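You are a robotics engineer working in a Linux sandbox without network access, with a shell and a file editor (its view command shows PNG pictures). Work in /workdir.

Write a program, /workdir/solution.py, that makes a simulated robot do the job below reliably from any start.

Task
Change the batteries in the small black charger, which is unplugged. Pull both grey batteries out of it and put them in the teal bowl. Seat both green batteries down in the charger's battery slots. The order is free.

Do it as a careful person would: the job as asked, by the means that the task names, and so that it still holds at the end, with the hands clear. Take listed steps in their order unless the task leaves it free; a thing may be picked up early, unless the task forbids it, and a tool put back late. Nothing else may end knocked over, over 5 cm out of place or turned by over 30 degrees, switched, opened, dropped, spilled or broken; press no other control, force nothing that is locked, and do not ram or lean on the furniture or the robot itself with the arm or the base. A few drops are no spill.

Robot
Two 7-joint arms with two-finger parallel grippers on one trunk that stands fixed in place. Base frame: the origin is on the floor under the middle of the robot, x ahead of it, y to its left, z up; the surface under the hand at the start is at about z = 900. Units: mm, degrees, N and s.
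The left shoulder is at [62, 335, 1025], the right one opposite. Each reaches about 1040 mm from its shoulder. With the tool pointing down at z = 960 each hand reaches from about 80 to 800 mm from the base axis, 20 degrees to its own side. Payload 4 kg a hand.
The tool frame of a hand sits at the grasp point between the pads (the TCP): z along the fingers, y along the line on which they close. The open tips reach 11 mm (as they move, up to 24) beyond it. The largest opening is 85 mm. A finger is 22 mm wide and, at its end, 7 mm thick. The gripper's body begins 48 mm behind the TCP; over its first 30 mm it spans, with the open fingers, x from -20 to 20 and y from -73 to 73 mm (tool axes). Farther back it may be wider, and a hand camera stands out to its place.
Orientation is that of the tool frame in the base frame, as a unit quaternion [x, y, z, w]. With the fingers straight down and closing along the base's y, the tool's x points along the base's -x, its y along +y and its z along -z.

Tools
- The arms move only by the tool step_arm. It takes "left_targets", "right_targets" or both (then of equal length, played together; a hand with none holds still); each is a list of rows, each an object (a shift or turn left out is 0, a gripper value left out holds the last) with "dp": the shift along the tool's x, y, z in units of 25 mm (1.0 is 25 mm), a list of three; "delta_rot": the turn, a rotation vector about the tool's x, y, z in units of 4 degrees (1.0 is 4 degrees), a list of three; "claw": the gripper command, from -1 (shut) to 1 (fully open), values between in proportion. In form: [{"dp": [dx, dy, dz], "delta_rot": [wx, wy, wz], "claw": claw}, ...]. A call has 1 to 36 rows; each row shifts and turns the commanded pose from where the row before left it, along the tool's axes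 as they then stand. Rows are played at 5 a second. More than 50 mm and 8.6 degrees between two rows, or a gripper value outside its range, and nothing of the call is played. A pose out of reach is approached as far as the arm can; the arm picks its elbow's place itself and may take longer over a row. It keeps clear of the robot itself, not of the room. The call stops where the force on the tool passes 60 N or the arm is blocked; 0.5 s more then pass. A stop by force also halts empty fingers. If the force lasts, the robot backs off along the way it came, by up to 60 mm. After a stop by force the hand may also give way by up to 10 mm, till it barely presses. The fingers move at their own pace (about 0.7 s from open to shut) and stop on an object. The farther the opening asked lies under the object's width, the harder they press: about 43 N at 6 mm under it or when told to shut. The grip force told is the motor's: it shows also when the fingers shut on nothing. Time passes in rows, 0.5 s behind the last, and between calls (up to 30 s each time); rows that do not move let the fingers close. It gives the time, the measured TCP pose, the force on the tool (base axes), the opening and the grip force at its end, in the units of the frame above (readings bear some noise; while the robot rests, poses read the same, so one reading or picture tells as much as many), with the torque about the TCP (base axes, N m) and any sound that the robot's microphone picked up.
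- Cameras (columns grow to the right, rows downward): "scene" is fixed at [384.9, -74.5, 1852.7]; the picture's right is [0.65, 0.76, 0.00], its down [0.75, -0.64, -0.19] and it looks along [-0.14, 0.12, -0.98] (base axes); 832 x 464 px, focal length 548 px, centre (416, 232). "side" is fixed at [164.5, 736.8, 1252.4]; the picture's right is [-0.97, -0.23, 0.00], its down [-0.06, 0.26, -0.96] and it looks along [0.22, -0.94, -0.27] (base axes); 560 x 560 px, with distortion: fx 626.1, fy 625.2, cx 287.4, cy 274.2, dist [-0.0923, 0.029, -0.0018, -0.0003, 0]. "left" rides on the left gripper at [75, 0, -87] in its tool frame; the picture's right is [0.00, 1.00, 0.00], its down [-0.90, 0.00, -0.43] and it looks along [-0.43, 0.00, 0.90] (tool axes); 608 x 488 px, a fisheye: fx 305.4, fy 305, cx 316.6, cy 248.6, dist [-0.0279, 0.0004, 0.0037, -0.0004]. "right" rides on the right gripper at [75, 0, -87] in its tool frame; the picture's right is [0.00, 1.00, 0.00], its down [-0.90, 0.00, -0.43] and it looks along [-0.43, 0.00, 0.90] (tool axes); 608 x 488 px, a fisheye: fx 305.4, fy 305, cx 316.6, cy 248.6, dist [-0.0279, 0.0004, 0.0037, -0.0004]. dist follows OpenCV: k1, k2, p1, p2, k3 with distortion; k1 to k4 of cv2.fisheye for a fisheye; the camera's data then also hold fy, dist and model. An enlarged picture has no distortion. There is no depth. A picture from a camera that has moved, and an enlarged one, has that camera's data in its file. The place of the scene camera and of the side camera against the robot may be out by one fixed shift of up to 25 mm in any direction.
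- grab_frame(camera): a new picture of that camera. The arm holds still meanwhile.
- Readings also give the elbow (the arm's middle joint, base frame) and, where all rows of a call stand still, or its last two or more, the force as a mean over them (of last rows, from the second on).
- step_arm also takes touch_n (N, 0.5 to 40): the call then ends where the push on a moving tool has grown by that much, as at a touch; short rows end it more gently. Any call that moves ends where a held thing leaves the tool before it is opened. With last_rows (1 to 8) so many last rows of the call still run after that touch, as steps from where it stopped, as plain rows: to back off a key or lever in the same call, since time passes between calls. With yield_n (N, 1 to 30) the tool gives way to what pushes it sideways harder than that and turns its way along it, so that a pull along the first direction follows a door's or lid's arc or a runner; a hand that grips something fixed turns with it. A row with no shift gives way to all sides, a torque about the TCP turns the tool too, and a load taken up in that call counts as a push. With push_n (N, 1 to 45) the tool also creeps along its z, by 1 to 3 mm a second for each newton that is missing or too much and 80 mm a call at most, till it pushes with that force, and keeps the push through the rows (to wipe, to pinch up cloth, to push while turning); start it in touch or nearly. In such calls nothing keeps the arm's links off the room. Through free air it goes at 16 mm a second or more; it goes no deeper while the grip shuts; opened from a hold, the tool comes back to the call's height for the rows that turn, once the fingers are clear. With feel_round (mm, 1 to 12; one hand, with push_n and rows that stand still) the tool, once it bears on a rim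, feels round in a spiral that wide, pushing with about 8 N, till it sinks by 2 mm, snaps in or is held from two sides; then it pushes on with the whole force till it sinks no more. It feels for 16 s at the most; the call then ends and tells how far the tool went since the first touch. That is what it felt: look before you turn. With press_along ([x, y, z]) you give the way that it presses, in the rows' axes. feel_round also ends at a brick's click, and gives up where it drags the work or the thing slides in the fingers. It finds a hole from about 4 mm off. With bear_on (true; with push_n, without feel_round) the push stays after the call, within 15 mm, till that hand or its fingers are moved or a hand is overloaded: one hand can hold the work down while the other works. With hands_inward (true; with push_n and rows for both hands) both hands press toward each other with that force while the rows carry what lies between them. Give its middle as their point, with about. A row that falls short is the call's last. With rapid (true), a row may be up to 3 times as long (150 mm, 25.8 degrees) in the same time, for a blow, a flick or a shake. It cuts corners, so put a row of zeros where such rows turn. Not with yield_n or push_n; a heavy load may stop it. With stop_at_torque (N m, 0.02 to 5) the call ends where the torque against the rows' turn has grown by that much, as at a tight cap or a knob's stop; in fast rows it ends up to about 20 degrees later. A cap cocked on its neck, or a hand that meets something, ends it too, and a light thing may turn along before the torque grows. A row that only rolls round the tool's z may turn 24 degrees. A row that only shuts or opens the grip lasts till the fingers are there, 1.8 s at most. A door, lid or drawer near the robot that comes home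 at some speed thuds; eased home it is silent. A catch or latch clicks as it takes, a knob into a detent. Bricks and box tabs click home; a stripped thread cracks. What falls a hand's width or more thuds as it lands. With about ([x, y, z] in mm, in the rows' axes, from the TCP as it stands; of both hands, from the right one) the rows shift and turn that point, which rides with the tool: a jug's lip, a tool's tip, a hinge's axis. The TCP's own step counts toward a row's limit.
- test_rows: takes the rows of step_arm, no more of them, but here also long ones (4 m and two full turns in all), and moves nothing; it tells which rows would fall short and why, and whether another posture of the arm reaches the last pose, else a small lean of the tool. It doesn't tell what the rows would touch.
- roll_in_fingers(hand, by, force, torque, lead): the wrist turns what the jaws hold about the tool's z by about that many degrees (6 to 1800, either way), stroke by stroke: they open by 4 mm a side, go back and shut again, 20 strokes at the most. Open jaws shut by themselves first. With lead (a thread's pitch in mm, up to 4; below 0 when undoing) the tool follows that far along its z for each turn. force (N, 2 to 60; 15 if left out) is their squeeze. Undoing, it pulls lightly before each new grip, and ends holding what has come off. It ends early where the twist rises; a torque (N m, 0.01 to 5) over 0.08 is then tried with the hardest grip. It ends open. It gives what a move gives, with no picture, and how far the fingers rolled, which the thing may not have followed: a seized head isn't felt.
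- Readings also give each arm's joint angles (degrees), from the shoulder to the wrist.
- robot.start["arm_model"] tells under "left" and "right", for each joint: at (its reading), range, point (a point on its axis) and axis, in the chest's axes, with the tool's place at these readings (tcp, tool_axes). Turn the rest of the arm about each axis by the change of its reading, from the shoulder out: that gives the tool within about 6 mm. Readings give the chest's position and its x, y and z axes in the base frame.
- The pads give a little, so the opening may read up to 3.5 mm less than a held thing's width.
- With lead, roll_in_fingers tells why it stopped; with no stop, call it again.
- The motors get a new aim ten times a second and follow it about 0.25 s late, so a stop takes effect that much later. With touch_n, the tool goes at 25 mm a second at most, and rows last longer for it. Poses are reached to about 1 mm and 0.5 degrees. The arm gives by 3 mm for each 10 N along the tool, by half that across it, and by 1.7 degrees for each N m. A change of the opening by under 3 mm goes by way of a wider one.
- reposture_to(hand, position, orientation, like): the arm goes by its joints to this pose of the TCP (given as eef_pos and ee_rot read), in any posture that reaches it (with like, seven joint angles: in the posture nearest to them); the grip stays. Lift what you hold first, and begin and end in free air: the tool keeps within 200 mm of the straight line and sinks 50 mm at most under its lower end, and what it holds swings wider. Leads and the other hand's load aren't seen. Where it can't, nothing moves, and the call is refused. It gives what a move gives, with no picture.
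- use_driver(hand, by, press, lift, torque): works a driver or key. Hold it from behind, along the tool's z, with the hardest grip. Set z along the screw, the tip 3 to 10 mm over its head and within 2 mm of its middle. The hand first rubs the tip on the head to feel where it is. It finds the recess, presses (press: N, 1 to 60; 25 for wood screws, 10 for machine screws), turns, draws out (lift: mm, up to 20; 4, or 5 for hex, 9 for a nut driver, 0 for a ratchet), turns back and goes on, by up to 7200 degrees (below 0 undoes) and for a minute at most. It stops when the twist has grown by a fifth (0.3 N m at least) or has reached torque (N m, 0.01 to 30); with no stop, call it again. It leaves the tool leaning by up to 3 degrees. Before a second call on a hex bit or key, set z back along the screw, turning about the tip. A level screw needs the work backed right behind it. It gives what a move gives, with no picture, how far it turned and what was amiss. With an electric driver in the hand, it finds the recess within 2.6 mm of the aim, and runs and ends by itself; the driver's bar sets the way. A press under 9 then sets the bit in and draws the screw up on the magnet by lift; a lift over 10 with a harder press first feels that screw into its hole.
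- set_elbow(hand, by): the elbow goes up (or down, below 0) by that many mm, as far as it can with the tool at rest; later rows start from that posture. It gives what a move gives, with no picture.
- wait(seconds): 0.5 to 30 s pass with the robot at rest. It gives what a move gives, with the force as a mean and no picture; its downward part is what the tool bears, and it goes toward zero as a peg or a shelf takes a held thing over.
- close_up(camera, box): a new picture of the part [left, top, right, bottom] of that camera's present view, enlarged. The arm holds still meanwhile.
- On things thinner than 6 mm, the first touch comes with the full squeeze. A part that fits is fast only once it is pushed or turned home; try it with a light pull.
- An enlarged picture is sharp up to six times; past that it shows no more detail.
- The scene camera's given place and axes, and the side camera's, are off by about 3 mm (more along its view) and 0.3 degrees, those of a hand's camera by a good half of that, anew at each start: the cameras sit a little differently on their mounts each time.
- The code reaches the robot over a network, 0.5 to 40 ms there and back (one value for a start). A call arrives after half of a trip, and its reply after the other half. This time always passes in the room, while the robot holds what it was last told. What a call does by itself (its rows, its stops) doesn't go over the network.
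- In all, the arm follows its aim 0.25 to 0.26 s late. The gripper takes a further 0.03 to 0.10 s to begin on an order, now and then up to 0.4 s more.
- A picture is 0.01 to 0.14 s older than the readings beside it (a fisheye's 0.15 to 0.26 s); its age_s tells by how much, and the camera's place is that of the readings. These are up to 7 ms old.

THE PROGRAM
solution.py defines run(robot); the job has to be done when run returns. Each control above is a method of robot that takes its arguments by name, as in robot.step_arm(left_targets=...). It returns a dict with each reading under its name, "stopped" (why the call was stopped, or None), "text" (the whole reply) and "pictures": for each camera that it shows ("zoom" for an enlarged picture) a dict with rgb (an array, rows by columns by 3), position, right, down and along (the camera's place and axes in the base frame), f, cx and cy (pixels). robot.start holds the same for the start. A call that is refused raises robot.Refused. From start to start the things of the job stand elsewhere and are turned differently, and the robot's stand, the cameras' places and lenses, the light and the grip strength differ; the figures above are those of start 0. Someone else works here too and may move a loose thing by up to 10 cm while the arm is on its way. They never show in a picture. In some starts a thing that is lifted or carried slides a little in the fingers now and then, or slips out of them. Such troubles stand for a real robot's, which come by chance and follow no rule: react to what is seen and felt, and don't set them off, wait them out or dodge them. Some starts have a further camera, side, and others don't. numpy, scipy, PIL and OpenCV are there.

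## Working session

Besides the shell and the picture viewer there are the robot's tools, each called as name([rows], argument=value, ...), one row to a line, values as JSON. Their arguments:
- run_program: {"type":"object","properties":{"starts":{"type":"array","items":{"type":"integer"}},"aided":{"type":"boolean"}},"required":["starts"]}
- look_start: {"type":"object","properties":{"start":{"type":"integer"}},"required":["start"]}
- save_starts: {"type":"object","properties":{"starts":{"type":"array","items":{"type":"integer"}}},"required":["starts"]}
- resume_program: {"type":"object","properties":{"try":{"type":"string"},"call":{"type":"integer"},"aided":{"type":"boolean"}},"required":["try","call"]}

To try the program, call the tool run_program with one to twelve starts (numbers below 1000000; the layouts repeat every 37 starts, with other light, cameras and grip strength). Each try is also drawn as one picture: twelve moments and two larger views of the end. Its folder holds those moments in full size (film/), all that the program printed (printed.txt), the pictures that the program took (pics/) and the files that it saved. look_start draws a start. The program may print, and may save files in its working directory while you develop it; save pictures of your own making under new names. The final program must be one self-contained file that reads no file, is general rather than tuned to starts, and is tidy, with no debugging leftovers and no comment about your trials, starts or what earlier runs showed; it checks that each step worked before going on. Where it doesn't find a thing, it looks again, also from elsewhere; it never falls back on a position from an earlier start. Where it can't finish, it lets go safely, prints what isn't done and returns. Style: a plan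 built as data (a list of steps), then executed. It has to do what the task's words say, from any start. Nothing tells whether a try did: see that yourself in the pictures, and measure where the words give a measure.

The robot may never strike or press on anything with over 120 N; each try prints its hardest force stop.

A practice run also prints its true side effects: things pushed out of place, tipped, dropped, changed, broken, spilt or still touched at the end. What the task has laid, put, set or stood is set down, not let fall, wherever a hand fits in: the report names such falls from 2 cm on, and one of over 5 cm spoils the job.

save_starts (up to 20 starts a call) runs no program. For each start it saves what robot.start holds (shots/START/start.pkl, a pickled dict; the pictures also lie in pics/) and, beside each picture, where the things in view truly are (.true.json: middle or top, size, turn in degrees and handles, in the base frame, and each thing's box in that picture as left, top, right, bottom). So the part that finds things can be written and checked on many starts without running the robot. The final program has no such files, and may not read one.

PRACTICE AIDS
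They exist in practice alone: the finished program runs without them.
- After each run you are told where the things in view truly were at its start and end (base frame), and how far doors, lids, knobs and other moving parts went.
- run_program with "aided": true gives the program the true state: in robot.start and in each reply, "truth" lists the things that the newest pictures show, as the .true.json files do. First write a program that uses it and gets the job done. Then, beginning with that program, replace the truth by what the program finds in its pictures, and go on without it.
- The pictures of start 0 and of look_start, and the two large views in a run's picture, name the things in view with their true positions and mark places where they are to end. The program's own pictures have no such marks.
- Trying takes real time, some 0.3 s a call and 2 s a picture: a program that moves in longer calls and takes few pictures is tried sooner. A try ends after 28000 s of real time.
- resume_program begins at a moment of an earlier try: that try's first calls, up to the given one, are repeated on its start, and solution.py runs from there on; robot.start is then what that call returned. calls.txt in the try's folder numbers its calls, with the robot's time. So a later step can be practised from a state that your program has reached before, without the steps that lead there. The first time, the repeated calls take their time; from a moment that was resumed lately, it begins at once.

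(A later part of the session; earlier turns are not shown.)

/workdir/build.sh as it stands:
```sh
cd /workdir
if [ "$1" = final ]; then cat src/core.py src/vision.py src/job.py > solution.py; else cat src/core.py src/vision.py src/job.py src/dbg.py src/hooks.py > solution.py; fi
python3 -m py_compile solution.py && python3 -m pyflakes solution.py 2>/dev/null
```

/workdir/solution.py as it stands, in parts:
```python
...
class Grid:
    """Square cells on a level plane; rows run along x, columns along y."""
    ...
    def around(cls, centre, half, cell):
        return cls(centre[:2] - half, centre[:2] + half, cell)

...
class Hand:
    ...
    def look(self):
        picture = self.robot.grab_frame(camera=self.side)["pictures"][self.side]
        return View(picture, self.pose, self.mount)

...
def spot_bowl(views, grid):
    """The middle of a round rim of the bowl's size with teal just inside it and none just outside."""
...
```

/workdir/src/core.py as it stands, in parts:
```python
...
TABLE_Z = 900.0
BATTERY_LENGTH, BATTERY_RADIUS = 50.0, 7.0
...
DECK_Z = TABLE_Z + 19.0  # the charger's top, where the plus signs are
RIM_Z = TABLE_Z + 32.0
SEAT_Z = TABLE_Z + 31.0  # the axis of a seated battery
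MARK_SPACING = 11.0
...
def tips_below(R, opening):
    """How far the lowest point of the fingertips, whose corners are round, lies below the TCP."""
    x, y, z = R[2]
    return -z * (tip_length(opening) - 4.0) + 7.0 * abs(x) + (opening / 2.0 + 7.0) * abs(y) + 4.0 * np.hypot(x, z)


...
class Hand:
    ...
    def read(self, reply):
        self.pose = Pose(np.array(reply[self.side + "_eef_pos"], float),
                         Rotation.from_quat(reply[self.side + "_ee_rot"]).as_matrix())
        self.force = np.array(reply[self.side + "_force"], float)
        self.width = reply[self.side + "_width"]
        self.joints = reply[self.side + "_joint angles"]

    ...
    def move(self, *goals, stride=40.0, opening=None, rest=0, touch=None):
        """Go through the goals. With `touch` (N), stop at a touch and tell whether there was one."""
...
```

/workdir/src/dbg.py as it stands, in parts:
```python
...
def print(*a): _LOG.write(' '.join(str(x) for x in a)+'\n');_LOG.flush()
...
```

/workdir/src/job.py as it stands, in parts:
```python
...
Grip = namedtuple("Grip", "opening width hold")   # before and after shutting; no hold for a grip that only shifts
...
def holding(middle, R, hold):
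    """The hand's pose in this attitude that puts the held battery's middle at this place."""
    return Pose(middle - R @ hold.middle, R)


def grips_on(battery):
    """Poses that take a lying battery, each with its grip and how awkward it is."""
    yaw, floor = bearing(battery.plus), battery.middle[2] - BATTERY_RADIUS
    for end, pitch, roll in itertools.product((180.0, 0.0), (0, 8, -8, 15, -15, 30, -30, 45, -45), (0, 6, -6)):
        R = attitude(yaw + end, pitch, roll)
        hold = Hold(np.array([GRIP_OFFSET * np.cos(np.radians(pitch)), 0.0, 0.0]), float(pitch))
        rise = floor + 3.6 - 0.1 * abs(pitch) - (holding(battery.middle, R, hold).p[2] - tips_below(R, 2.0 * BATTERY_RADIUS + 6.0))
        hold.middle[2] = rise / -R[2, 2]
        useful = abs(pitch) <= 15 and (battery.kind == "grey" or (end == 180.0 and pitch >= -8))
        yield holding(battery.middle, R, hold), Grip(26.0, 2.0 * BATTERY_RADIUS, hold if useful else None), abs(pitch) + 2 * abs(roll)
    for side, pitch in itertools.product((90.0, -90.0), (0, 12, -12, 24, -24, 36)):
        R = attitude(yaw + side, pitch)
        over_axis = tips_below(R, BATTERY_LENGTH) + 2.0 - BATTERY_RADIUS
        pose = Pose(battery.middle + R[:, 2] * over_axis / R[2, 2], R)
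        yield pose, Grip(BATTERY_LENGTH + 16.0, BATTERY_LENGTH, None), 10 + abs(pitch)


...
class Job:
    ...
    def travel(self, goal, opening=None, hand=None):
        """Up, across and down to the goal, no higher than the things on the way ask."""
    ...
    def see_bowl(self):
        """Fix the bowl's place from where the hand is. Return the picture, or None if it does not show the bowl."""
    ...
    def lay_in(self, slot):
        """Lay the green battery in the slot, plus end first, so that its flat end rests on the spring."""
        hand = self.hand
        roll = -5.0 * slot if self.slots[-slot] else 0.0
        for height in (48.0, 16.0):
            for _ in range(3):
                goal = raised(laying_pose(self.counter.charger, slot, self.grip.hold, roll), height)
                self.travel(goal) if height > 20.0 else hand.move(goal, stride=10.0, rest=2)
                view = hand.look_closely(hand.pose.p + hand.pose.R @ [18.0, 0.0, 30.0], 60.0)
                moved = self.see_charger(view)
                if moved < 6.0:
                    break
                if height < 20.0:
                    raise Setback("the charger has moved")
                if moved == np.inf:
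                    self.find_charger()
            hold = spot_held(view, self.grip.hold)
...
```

```bash
cd /workdir; python3 - <<'EOF'
p='src/core.py';s=open(p).read()
def rep(a,b):
    global s
    assert s.count(a)==1,(s.count(a),a)
    s=s.replace(a,b)
rep("RIM_Z = TABLE_Z + 32.0\nSEAT_Z","SEAT_Z")
open(p,'w').write(s)
p='src/job.py';s=open(p).read()
rep('''        rise = floor + 3.6 - 0.1 * abs(pitch) - (holding(battery.middle, R, hold).p[2] - tips_below(R, 2.0 * BATTERY_RADIUS + 6.0))
        hold.middle[2] = rise / -R[2, 2]
''','''        tips = holding(battery.middle, R, hold).p[2] - tips_below(R, 2.0 * BATTERY_RADIUS + 6.0)
        hold.middle[2] = (floor + 3.6 - 0.1 * abs(pitch) - tips) / -R[2, 2]
''')
rep('''        yield holding(battery.middle, R, hold), Grip(26.0, 2.0 * BATTERY_RADIUS, hold if useful else None), abs(pitch) + 2 * abs(roll)
''','''        grip = Grip(26.0, 2.0 * BATTERY_RADIUS, hold if useful else None)
        yield holding(battery.middle, R, hold), grip, abs(pitch) + 2 * abs(roll)
''')
rep('''                self.travel(goal) if height > 20.0 else hand.move(goal, stride=10.0, rest=2)
''','''                if height > 20.0:
                    self.travel(goal)
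                else:
                    hand.move(goal, stride=10.0, rest=2)
''')
open(p,'w').write(s)
EOF
sh build.sh final; sed -n '/^class Job/,$p' src/job.py | sed -n '65,470p'
```

```text
        """Bring the camera over a point, turned as near to `yaw` (or to its present turn) as the wrist allows."""
        hand = self.hand
        yaw = yaw_and_lean(hand.aim.R)[0] if yaw is None else yaw
        middle = hand.middle_yaw(Pose(point, FINGERS_DOWN))
        self.travel(self.vantage(hand, point, height, middle + np.clip(wrap(yaw - middle), -152.0, 152.0), ahead))

    def nearer_hand(self, point):
        def distance(hand):
            return level_distance(SHOULDER[hand.side], point) - (120.0 if hand is self.hand else 0.0)
        return min(self.hands, key=distance)

    # Finding things

    def survey(self):
        """Look over the whole counter with both hands, each time from somewhat different places."""
        shift = SURVEY_SHIFTS[self.surveys % len(SURVEY_SHIFTS)]
        if not self.surveys:
            for hand in sorted(self.hands, key=lambda one: -one.pose.p[1] * OUTWARD[one.side]):
                self.park(hand)
        self.surveys += 1
        views = []
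        for hand in sorted(self.hands, key=lambda one: one is not self.hand):
            self.use(hand)
            for x, y, yaw in SURVEY_POSES[hand.side]:
                self.travel(Pose(np.array([x, y, 1130.0]) + shift, attitude(yaw, -8.0)), 0.0)
                views.append(hand.look())
        known, self.counter = self.counter, Counter(views)
        for name in ("charger", "bowl"):
            if getattr(self.counter, name) is None:
                raise Setback(f"the {name} is not to be seen")
        if known is not None and known.charger is not None:
            middle, along = self.counter.charger
            self.counter.charger = Charger(middle, along if along @ known.charger.along > 0 else -along)
            if level_distance(middle, known.charger.middle) < 20.0:
                self.counter.charger = known.charger

    def take_stock(self):
        """Find all things anew. After a setback, that includes what may have fallen onto the charger."""
        self.survey()
        if any(hand.calibrated for hand in self.hands):
            self.clear_charger()
        self.stale = False

    def see_charger(self, view=None):
        """Fix the charger's place from where the hand is. Tell how far it is from where it was thought to be."""
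        known = self.counter.charger
        view = view or self.hand.look_closely(known.middle - 15.0 * known.along, 58.0)
        marks = spot_marks(view, marks_of(known)[1], 32.0, known.along)
        if marks is None:
            return np.inf
        self.counter.charger = charger_at(marks)
        return max(level_distance(seat(known, slot), seat(self.counter.charger, slot)) for slot in (-1, 1))

    def find_charger(self):
        """Look for the charger in a wide ring round its last place."""
        near, along = marks_of(self.counter.charger)[1], self.counter.charger.along
        self.hover(near, 215.0, 20.0, bearing(along))
        known = any(hand.calibrated for hand in self.hands)
        marks = spot_marks(self.hand.look_closely(near, 150.0), near, 150.0, along if known else None)
        if marks is None:
            self.stale = True
            raise Setback("the charger is not where it was")
        self.counter.charger = charger_at(marks)

    def face_charger(self):
        """Hover over the charger and return a close picture of it, by which its place has been fixed."""
        for _ in range(3):
            charger = self.counter.charger
            self.hover(marks_of(charger)[1], 165.0, 20.0, bearing(charger.along))
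            view = self.hand.look_closely(charger.middle - 15.0 * charger.along, 62.0)
            moved = self.see_charger(view)
            if moved < 12.0:
                return view
            if moved == np.inf:
                self.find_charger()
        raise Setback("the charger does not stay in sight")

    def calibrate(self, hand):
        """Learn how this hand's camera sits by looking at the plus signs from several sides."""
        self.use(hand)
        if hand.calibrated:
            return
        self.find_charger()
        sightings = []
        for turned, height, ahead in ((0.0, 205.0, 40.0), (0.0, 150.0, 35.0), (90.0, 165.0, 5.0), (180.0, 165.0, -5.0)):
            near = marks_of(self.counter.charger)[1]
            self.hover(near, height, ahead, bearing(self.counter.charger.along) + turned * OUTWARD[hand.side])
            view = hand.look_closely(near, 50.0)
            marks = spot_marks(view, near, 30.0, self.counter.charger.along)
            if marks is not None:
                sightings.append((view, marks))
        mount, misfit = fit_mount(sightings) if len(sightings) >= 3 else (None, np.inf)
        if misfit > 1.3:
            raise Setback(f"the {hand.side} camera's pictures of the charger do not agree")
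        hand.mount, hand.calibrated = mount, True

    def see_bowl(self):
        """Fix the bowl's place from where the hand is. Return the picture, or None if it does not show the bowl."""
        view = self.hand.look()
        bowl = spot_bowl([view], Grid.around(self.counter.bowl, 190.0, 1.5))
        if bowl is None:
            return None
        self.counter.bowl = bowl
        return view

    def find_bowl(self):
        self.hover(self.counter.bowl, 240.0, 20.0)
        if self.see_bowl() is None:
            self.stale = True
            raise Setback("the bowl is not where it was")

    def count_greys(self):
        self.use(self.nearer_hand(self.counter.bowl))
        self.find_bowl()
        self.hover(self.counter.bowl, 200.0, 10.0)
        area = greys_in_bowl(self.hand.look_closely(self.counter.bowl, 75.0), self.counter.bowl)
        return int(area > 0.55) + int(area > 1.5)

    def see_battery(self, known, radius, plus=None):
        """The battery as a close picture shows it within `radius` of its last place, or None."""
        view = self.hand.look_closely(known.middle, radius + 35.0)
        found = spot_batteries(view, Grid.around(known.middle, radius + 35.0, 0.5), known.kind, known.middle[2], plus)
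        found = [one for one in found if self.counter.under(one.middle) is self.counter.under(known.middle)]
        battery = min(found, key=lambda one: level_distance(one.middle, known.middle), default=None)
        if battery is not None:
            self.counter.forget(known)
            self.counter.loose.append(battery)
        return battery

    def find_battery(self, kind):
        """A battery of this kind that lies about, as seen from close above."""
        def wanted(battery):
            base = self.counter.under(battery.middle)
            return battery.kind == kind and (base is None or (kind == "green" and base is self.counter.bowl))

        known = next(filter(wanted, self.counter.loose), None)
        if known is None:
            self.stale = True
            raise Setback(f"no loose {kind} battery is to be seen")
        self.use(self.nearer_hand(known.middle))
        for height, radius in ((170.0, 25.0), (240.0, 115.0), (170.0, 25.0)):
            self.hover(known.middle, height, 10.0)
            battery = self.see_battery(known, radius)
            if battery is not None and radius < 50.0:
                return battery
            known = battery or known
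        self.counter.forget(known)
        raise Setback(f"the {kind} battery is not where it was")

    # Picking up and setting down

    def failures_with(self, pose):
        return sum(level_distance(pose.p, tried.p) < 30.0 and angle_between(pose.R, tried.R) < 10.0
                   for tried in self.failed_grips)

    def choose_grip(self, battery):
        """The best grip that serves what comes next; where there is no room for it, one to shift the battery."""
        ways, base = [], self.counter.under(battery.middle)
        for hand, (pose, grip, awkwardness) in itertools.product(self.hands, grips_on(battery)):
            approach = [pose, backed(pose, 20.0), backed(pose, 40.0)]
            if not all(map(hand.can_reach, approach)):
                continue
            onward = base is None and grip.hold is not None and self.reaches_goal(hand, battery.kind, grip.hold)
            cost = 0.3 * awkwardness + (0.0 if onward else 25.0) + (0.0 if hand is self.hand else 3.0)
            cost += 20.0 * self.failures_with(pose)
            cost += tightness(self.counter.clearance(approach, grip.opening, but=(battery, base)))
            ways.append(Way(cost, hand, pose, grip if onward else grip._replace(hold=None)))
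        return cheapest(ways, f"the {battery.kind} battery")

    def reaches_goal(self, hand, kind, hold):
        if kind == "grey":
            return any(True for _ in self.ways_into_bowl(hand, hold))
        return all(hand.can_reach(laying_pose(self.counter.charger, slot, hold, -5.0 * slot)) for slot in (-1, 1))

    def pick_up(self, kind):
        """Take a loose battery in a grip fit for its goal, first shifting it to open ground if it lies hemmed in."""
        for _ in range(3):
            battery = self.find_battery(kind)
            way = self.choose_grip(battery)
            if kind == "green" and way.detail.hold is not None:
                self.calibrate(way.hand)
            self.take(battery, way)
            if self.grip.hold is not None:
                return
            self.put_aside(battery)
        raise Setback(f"the {kind} battery cannot be brought into a good grip")

    def take(self, battery, way):
        hand, grip = way.hand, way.detail
        self.use(hand)
        self.failed_grips.append(way.pose)
        self.travel(backed(way.pose, 38.0), grip.opening)
        # A grey battery is hard to tell from the hand's shadow, and needs no exact grip.
        seen = self.see_battery(battery, 15.0, battery.plus) if battery.kind == "green" else battery
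        if seen is None or level_distance(seen.middle, battery.middle) > 10.0 or abs(seen.plus @ battery.plus) < 0.97:
            raise Setback(f"the {battery.kind} battery has moved")
        twist = wrap(2.0 * (bearing(seen.plus) - bearing(battery.plus))) / 2.0
        pose = swung(shifted(way.pose, seen.middle - battery.middle), seen.middle, UP, twist)
        hand.settle(backed(pose, 38.0))
        touched = hand.move(shifted(hand.aim, pose.p - hand.pose.p), stride=5.0, rest=1, touch=4.0)
        if touched and np.linalg.norm(hand.pose.p - pose.p) > (3.0 if self.counter.under(seen.middle) is None else 9.0):
            raise Setback("the hand met something on its way to the battery")
        if grip.hold is not None:
            grip.hold.middle[2] += (pose.p - hand.pose.p) @ pose.R[:, 2]
        hand.grip(0.0)
        self.grip, self.taken_with = grip, pose.R
        self.counter.forget(seen)
        hand.move(backed(hand.aim, 25.0), stride=8.0, rest=1)
        self.check_grip()
        self.failed_grips.pop()

    def ways_to_set_down(self):
        hand = self.hand
        for place, turned in itertools.product(self.counter.free_places(), (0.0, 50.0, -50.0, 100.0, -100.0)):
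            R = turn(UP, turned) @ self.taken_with
            pose = Pose(place + (tips_below(R, self.grip.width) + 2.5 - BATTERY_RADIUS) / R[2, 2] * R[:, 2], R)
            if hand.can_reach(pose) and hand.can_reach(backed(pose, 30.0)):
                crowding = max(0.0, 130.0 - self.counter.from_clutter[Counter.GRID.index(place)])
                cost = tightness(self.counter.clearance([pose], self.grip.opening)) + 0.2 * crowding
                yield Way(cost + 0.02 * (level_distance(place, hand.pose.p) + abs(turned)), hand, pose, place)

    def set_down(self):
        """Lay what the hand holds on a roomy part of the counter, and tell where."""
        way = cheapest(self.ways_to_set_down(), "a free place on the counter")
        self.travel(raised(way.pose, 16.0))
        self.let_down()
        return way.detail

    def put_aside(self, battery):
        self.counter.loose.insert(0, battery._replace(middle=self.set_down()))

    def let_down(self):
        """Lower what the hand holds until it rests on something, and let go."""
        self.hand.feel((TABLE_Z + 12.0 - self.hand.aim.p[2]) * UP, 3.0)
        self.release()

    def release(self):
        self.grip = None
        self.hand.let_go()
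        self.hand.move(backed(self.hand.aim, 24.0), stride=6.0)

    # The bowl

    def ways_into_bowl(self, hand, hold):
        """Poses that lay the held battery on the bowl's floor, to a side of its middle that is still free."""
        bowl = self.counter.bowl
        for yaw, across in itertools.product(range(-180, 180, 15), (-90.0, 90.0)):
            side = heading(yaw + across)
            spot = bowl + BATTERY_RADIUS * UP + 12.0 * side
            upright = holding(spot, attitude(yaw, hold.pitch), hold)
            pose = holding(spot, hand.leaned_to_reach(raised(upright, 85.0)).R, hold)
            lean = np.degrees(np.arccos(-pose.R[2, 2]))
            if lean < 27.0 and hand.can_reach(pose) and hand.can_reach(raised(pose, 70.0)):
                gap = self.counter.clearance([pose, raised(pose, 40.0)], 20.0, but=(bowl, *self.counter.loose))
                turning = abs(wrap(yaw - bearing(self.counter.charger.along)))
                cost = tightness(gap - 8.0) + 0.3 * angle_between(pose.R, upright.R) + 0.04 * turning
                yield Way(cost + 45.0 * (side @ self.taken_side), hand, pose, side)

    def put_in_bowl(self):
        hand = self.hand
        for _ in range(4):
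            known = self.counter.bowl
            _, _, pose, side = cheapest(self.ways_into_bowl(hand, self.grip.hold), "the bowl")
            self.travel(raised(pose, 62.0))
            if self.see_bowl() is None:
                self.find_bowl()
            if level_distance(known, self.counter.bowl) < 8.0:
                break
        else:
            raise Setback("the bowl does not stay in its place")
        pose, self.taken_side = shifted(pose, self.counter.bowl - known), side
        if hand.move(raised(pose, 55.0), raised(pose, 20.0), stride=5.0, touch=4.0):
            raise Setback("the hand met something on its way into the bowl")
        hand.feel(-26.0 * UP, 3.0)
        self.check_grip()
        self.release()
        hand.move(raised(hand.aim, 30.0))

    # The charger

    def choose_pull(self, slots, kind):
        ways = []
        for hand, slot, pitch in itertools.product(self.hands, slots, (0.0, -5.0, -10.0, -15.0, -20.0)):
            lean = 7.0 if self.slots[-slot] else -5.0
            on, out = pulling_poses(self.counter.charger, slot, pitch, lean)
            hold = Hold(np.array([0.0, 0.0, TIP - 3.5]), pitch)
            if all(map(hand.can_reach, (on, raised(on, 30.0), raised(out, 25.0)))):
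                cost = tightness(self.counter.clearance([on, out], 16.0, but=(self.counter.charger,))) - 0.5 * pitch
                if kind == "grey":
                    cost += min((way.cost for way in self.ways_into_bowl(hand, hold)), default=1000.0)
                cost += 5.0 * self.failures_with(on) + (0.0 if hand is self.hand else 2.0)
                ways.append(Way(cost, hand, on, (slot, lean, hold)))
        return cheapest(ways, "the charger")

    def pull(self, slots, kind):
        """Pull the battery out of one of these slots. One finger bears on the rim and so holds the charger down."""
        way = self.choose_pull(slots, kind)
        hand, (slot, lean, hold) = way.hand, way.detail
        self.calibrate(hand)
        battery = self.battery_in(slot, kind, self.face_charger())
        aside = 0.0 if battery is None else aside_of(self.counter.charger, slot, battery)
        self.travel(raised(pulling_poses(self.counter.charger, slot, hold.pitch, lean)[0], 18.0), 16.0)
        if self.see_charger() > 5.0:
            raise Setback("the charger has moved")
        charger = self.counter.charger
        on = pulling_poses(charger, slot, hold.pitch, lean)[0]
        for offset in [aside] * bool(abs(aside) > 2.5) + [0.0, -0.9 * slot, 0.9 * slot]:
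            hand.settle(shifted(raised(on, 18.0), offset * np.cross(UP, charger.along)))
            hand.feel(-25.0 * UP, 4.0)
            if hand.pose.p[2] - on.p[2] < 4.0:
                break
        else:
            self.failed_grips.append(on)
            raise Setback("the fingers did not get down beside the battery")
        hand.grip(0.0)
        if hand.width < 5.0:
            self.slots[slot] = None
            raise Setback("the slot is empty")
        self.grip, self.taken_with = Grip(16.0, 2.0 * BATTERY_RADIUS, hold), on.R
        pressed = raised(hand.aim, -3.0)
        hand.move(pressed, rest=1)
        hand.move(rocked(pressed, charger, slot), stride=2.0)
        hand.move(raised(hand.aim, 22.0), stride=6.0, rest=2)
        self.check_grip()
        if self.see_charger() > 12.0:
            self.counter.charger = charger
            hand.move(raised(pressed, 22.0), stride=2.0)
            self.let_down()
            raise Setback("the charger came up with the battery")
        self.slots[slot] = None

    def lay_in(self, slot):
        """Lay the green battery in the slot, plus end first, so that its flat end rests on the spring."""
        hand = self.hand
        roll = -5.0 * slot if self.slots[-slot] else 0.0
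        for height in (48.0, 16.0):
            for _ in range(3):
                goal = raised(laying_pose(self.counter.charger, slot, self.grip.hold, roll), height)
                if height > 20.0:
                    self.travel(goal)
                else:
                    hand.move(goal, stride=10.0, rest=2)
                view = hand.look_closely(hand.pose.p + hand.pose.R @ [18.0, 0.0, 30.0], 60.0)
                moved = self.see_charger(view)
                if moved < 6.0:
                    break
                if height < 20.0:
                    raise Setback("the charger has moved")
                if moved == np.inf:
                    self.find_charger()
            hold = spot_held(view, self.grip.hold)
            if hold is None:
                raise Setback("the battery does not lie well between the fingers")
            self.grip = self.grip._replace(hold=hold)
        charger = self.counter.charger
        pose = laying_pose(charger, slot, self.grip.hold, roll)
        hand.settle(raised(pose, 16.0))
        hand.feel(-22.0 * UP, 3.0)
        self.check_grip()
        if hand.pose.p[2] - pose.p[2] > 3.5:
            raise Setback("the battery did not get down into the slot")
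        eased = raised(hand.aim, 0.7)
        home = shifted(eased, -(LAYING_GAP + 0.5) * charger.along)
        hand.move(eased, home, raised(home, -0.7), stride=2.0, rest=1)
        self.slots[slot] = "green"
        self.release()

    def press(self, point, force, stroke=0.0):
        """Press on a battery with the shut fingertips, which then stroke it that far to the left.

        Tell how far its top stands above that of a seated battery.
        """
        hand, along = self.hand, self.counter.charger.along
        for pitch in (0.0, -5.0, -10.0, -15.0, -20.0):
            R = attitude(bearing(along), pitch)
            tips = point + BATTERY_RADIUS * UP + (4.0 * along if pitch else 0.0)
            pose = Pose(np.append((tips - TIP * R[:, 2])[:2], tips[2] + tips_below(R, 0.0) + 0.3), R)
            if hand.can_reach(raised(pose, 15.0)):
                break
        hand.move(raised(pose, 11.0), stride=20.0, opening=0.0, rest=3 if hand.width > 1.0 else 0)
        hand.feel(-(15.0 + 1.5 * force) * UP, force)
        proud = hand.pose.p[2] - pose.p[2]
        if stroke:
            hand.move(shifted(raised(hand.aim, -0.3 * force), stroke * np.cross(UP, along)), stride=1.0, rest=1)
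        hand.move(raised(hand.aim, 12.0), stride=10.0)
        return proud

    def on_charger(self, kind, view):
        charger = self.counter.charger
        found = spot_batteries(view, Grid.around(charger.middle, 70.0, 0.4), kind, SEAT_Z, -charger.along)
        return [one for one in found if self.counter.under(one.middle) is charger
                and level_distance(one.middle, charger.middle) < 45.0]

    def battery_in(self, slot, kind, view):
        return next((one for one in self.on_charger(kind, view) if slot_of(self.counter.charger, one) == slot), None)

    def clear_charger(self):
        """Note what lies in the slots, and put aside any battery that lies askew on the charger."""
        for _ in range(3):
            charger = self.counter.charger
            self.use(self.nearer_hand(charger.middle))
            self.hover(charger.middle, 170.0, 10.0, bearing(charger.along))
            view = self.hand.look_closely(charger.middle - 7.0 * charger.along, 70.0)
            self.see_charger(view)
            strays = []
            for battery in self.on_charger("green", view) + self.on_charger("grey", view):
```

```bash
cd /workdir; python3 - <<'EOF'
p='src/job.py';s=open(p).read()
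def rep(a,b):
    global s
    assert s.count(a)==1,(s.count(a),a)
    s=s.replace(a,b)
rep('''        """Fix the bowl's place from where the hand is. Return the picture, or None if it does not show the bowl."""
        view = self.hand.look()
        bowl = spot_bowl([view], Grid.around(self.counter.bowl, 190.0, 1.5))
        if bowl is None:
            return None
        self.counter.bowl = bowl
        return view
''','''        """Fix the bowl's place from where the hand is. Tell whether it was to be seen."""
        bowl = spot_bowl([self.hand.look()], Grid.around(self.counter.bowl, 190.0, 1.5))
        if bowl is not None:
            self.counter.bowl = bowl
        return bowl is not None
''')
assert s.count("if self.see_bowl() is None:")==2
s=s.replace("if self.see_bowl() is None:","if not self.see_bowl():")
open(p,'w').write(s)
EOF
python3 t7.py runs/015_start61 | tail -2; sh build.sh final; rm -rf src_final1; cp -r src src_final1; md5sum solution.py; grep -n -i -E "DBG|open\(|pickle|truth|start [0-9]" solution.py; wc -l solution.py; python3 -c "print([222+l for l in (7,29,4,3,17,30,0,12,20,25,34,36)])"
```

```text
   left 16 [ 270.  420. 1150.] 50 [-0.  0.] 0.0
90
23e85f92adbd487de869147293968064  solution.py
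1429 solution.py
[229, 251, 226, 225, 239, 252, 222, 234, 242, 247, 256, 258]
```

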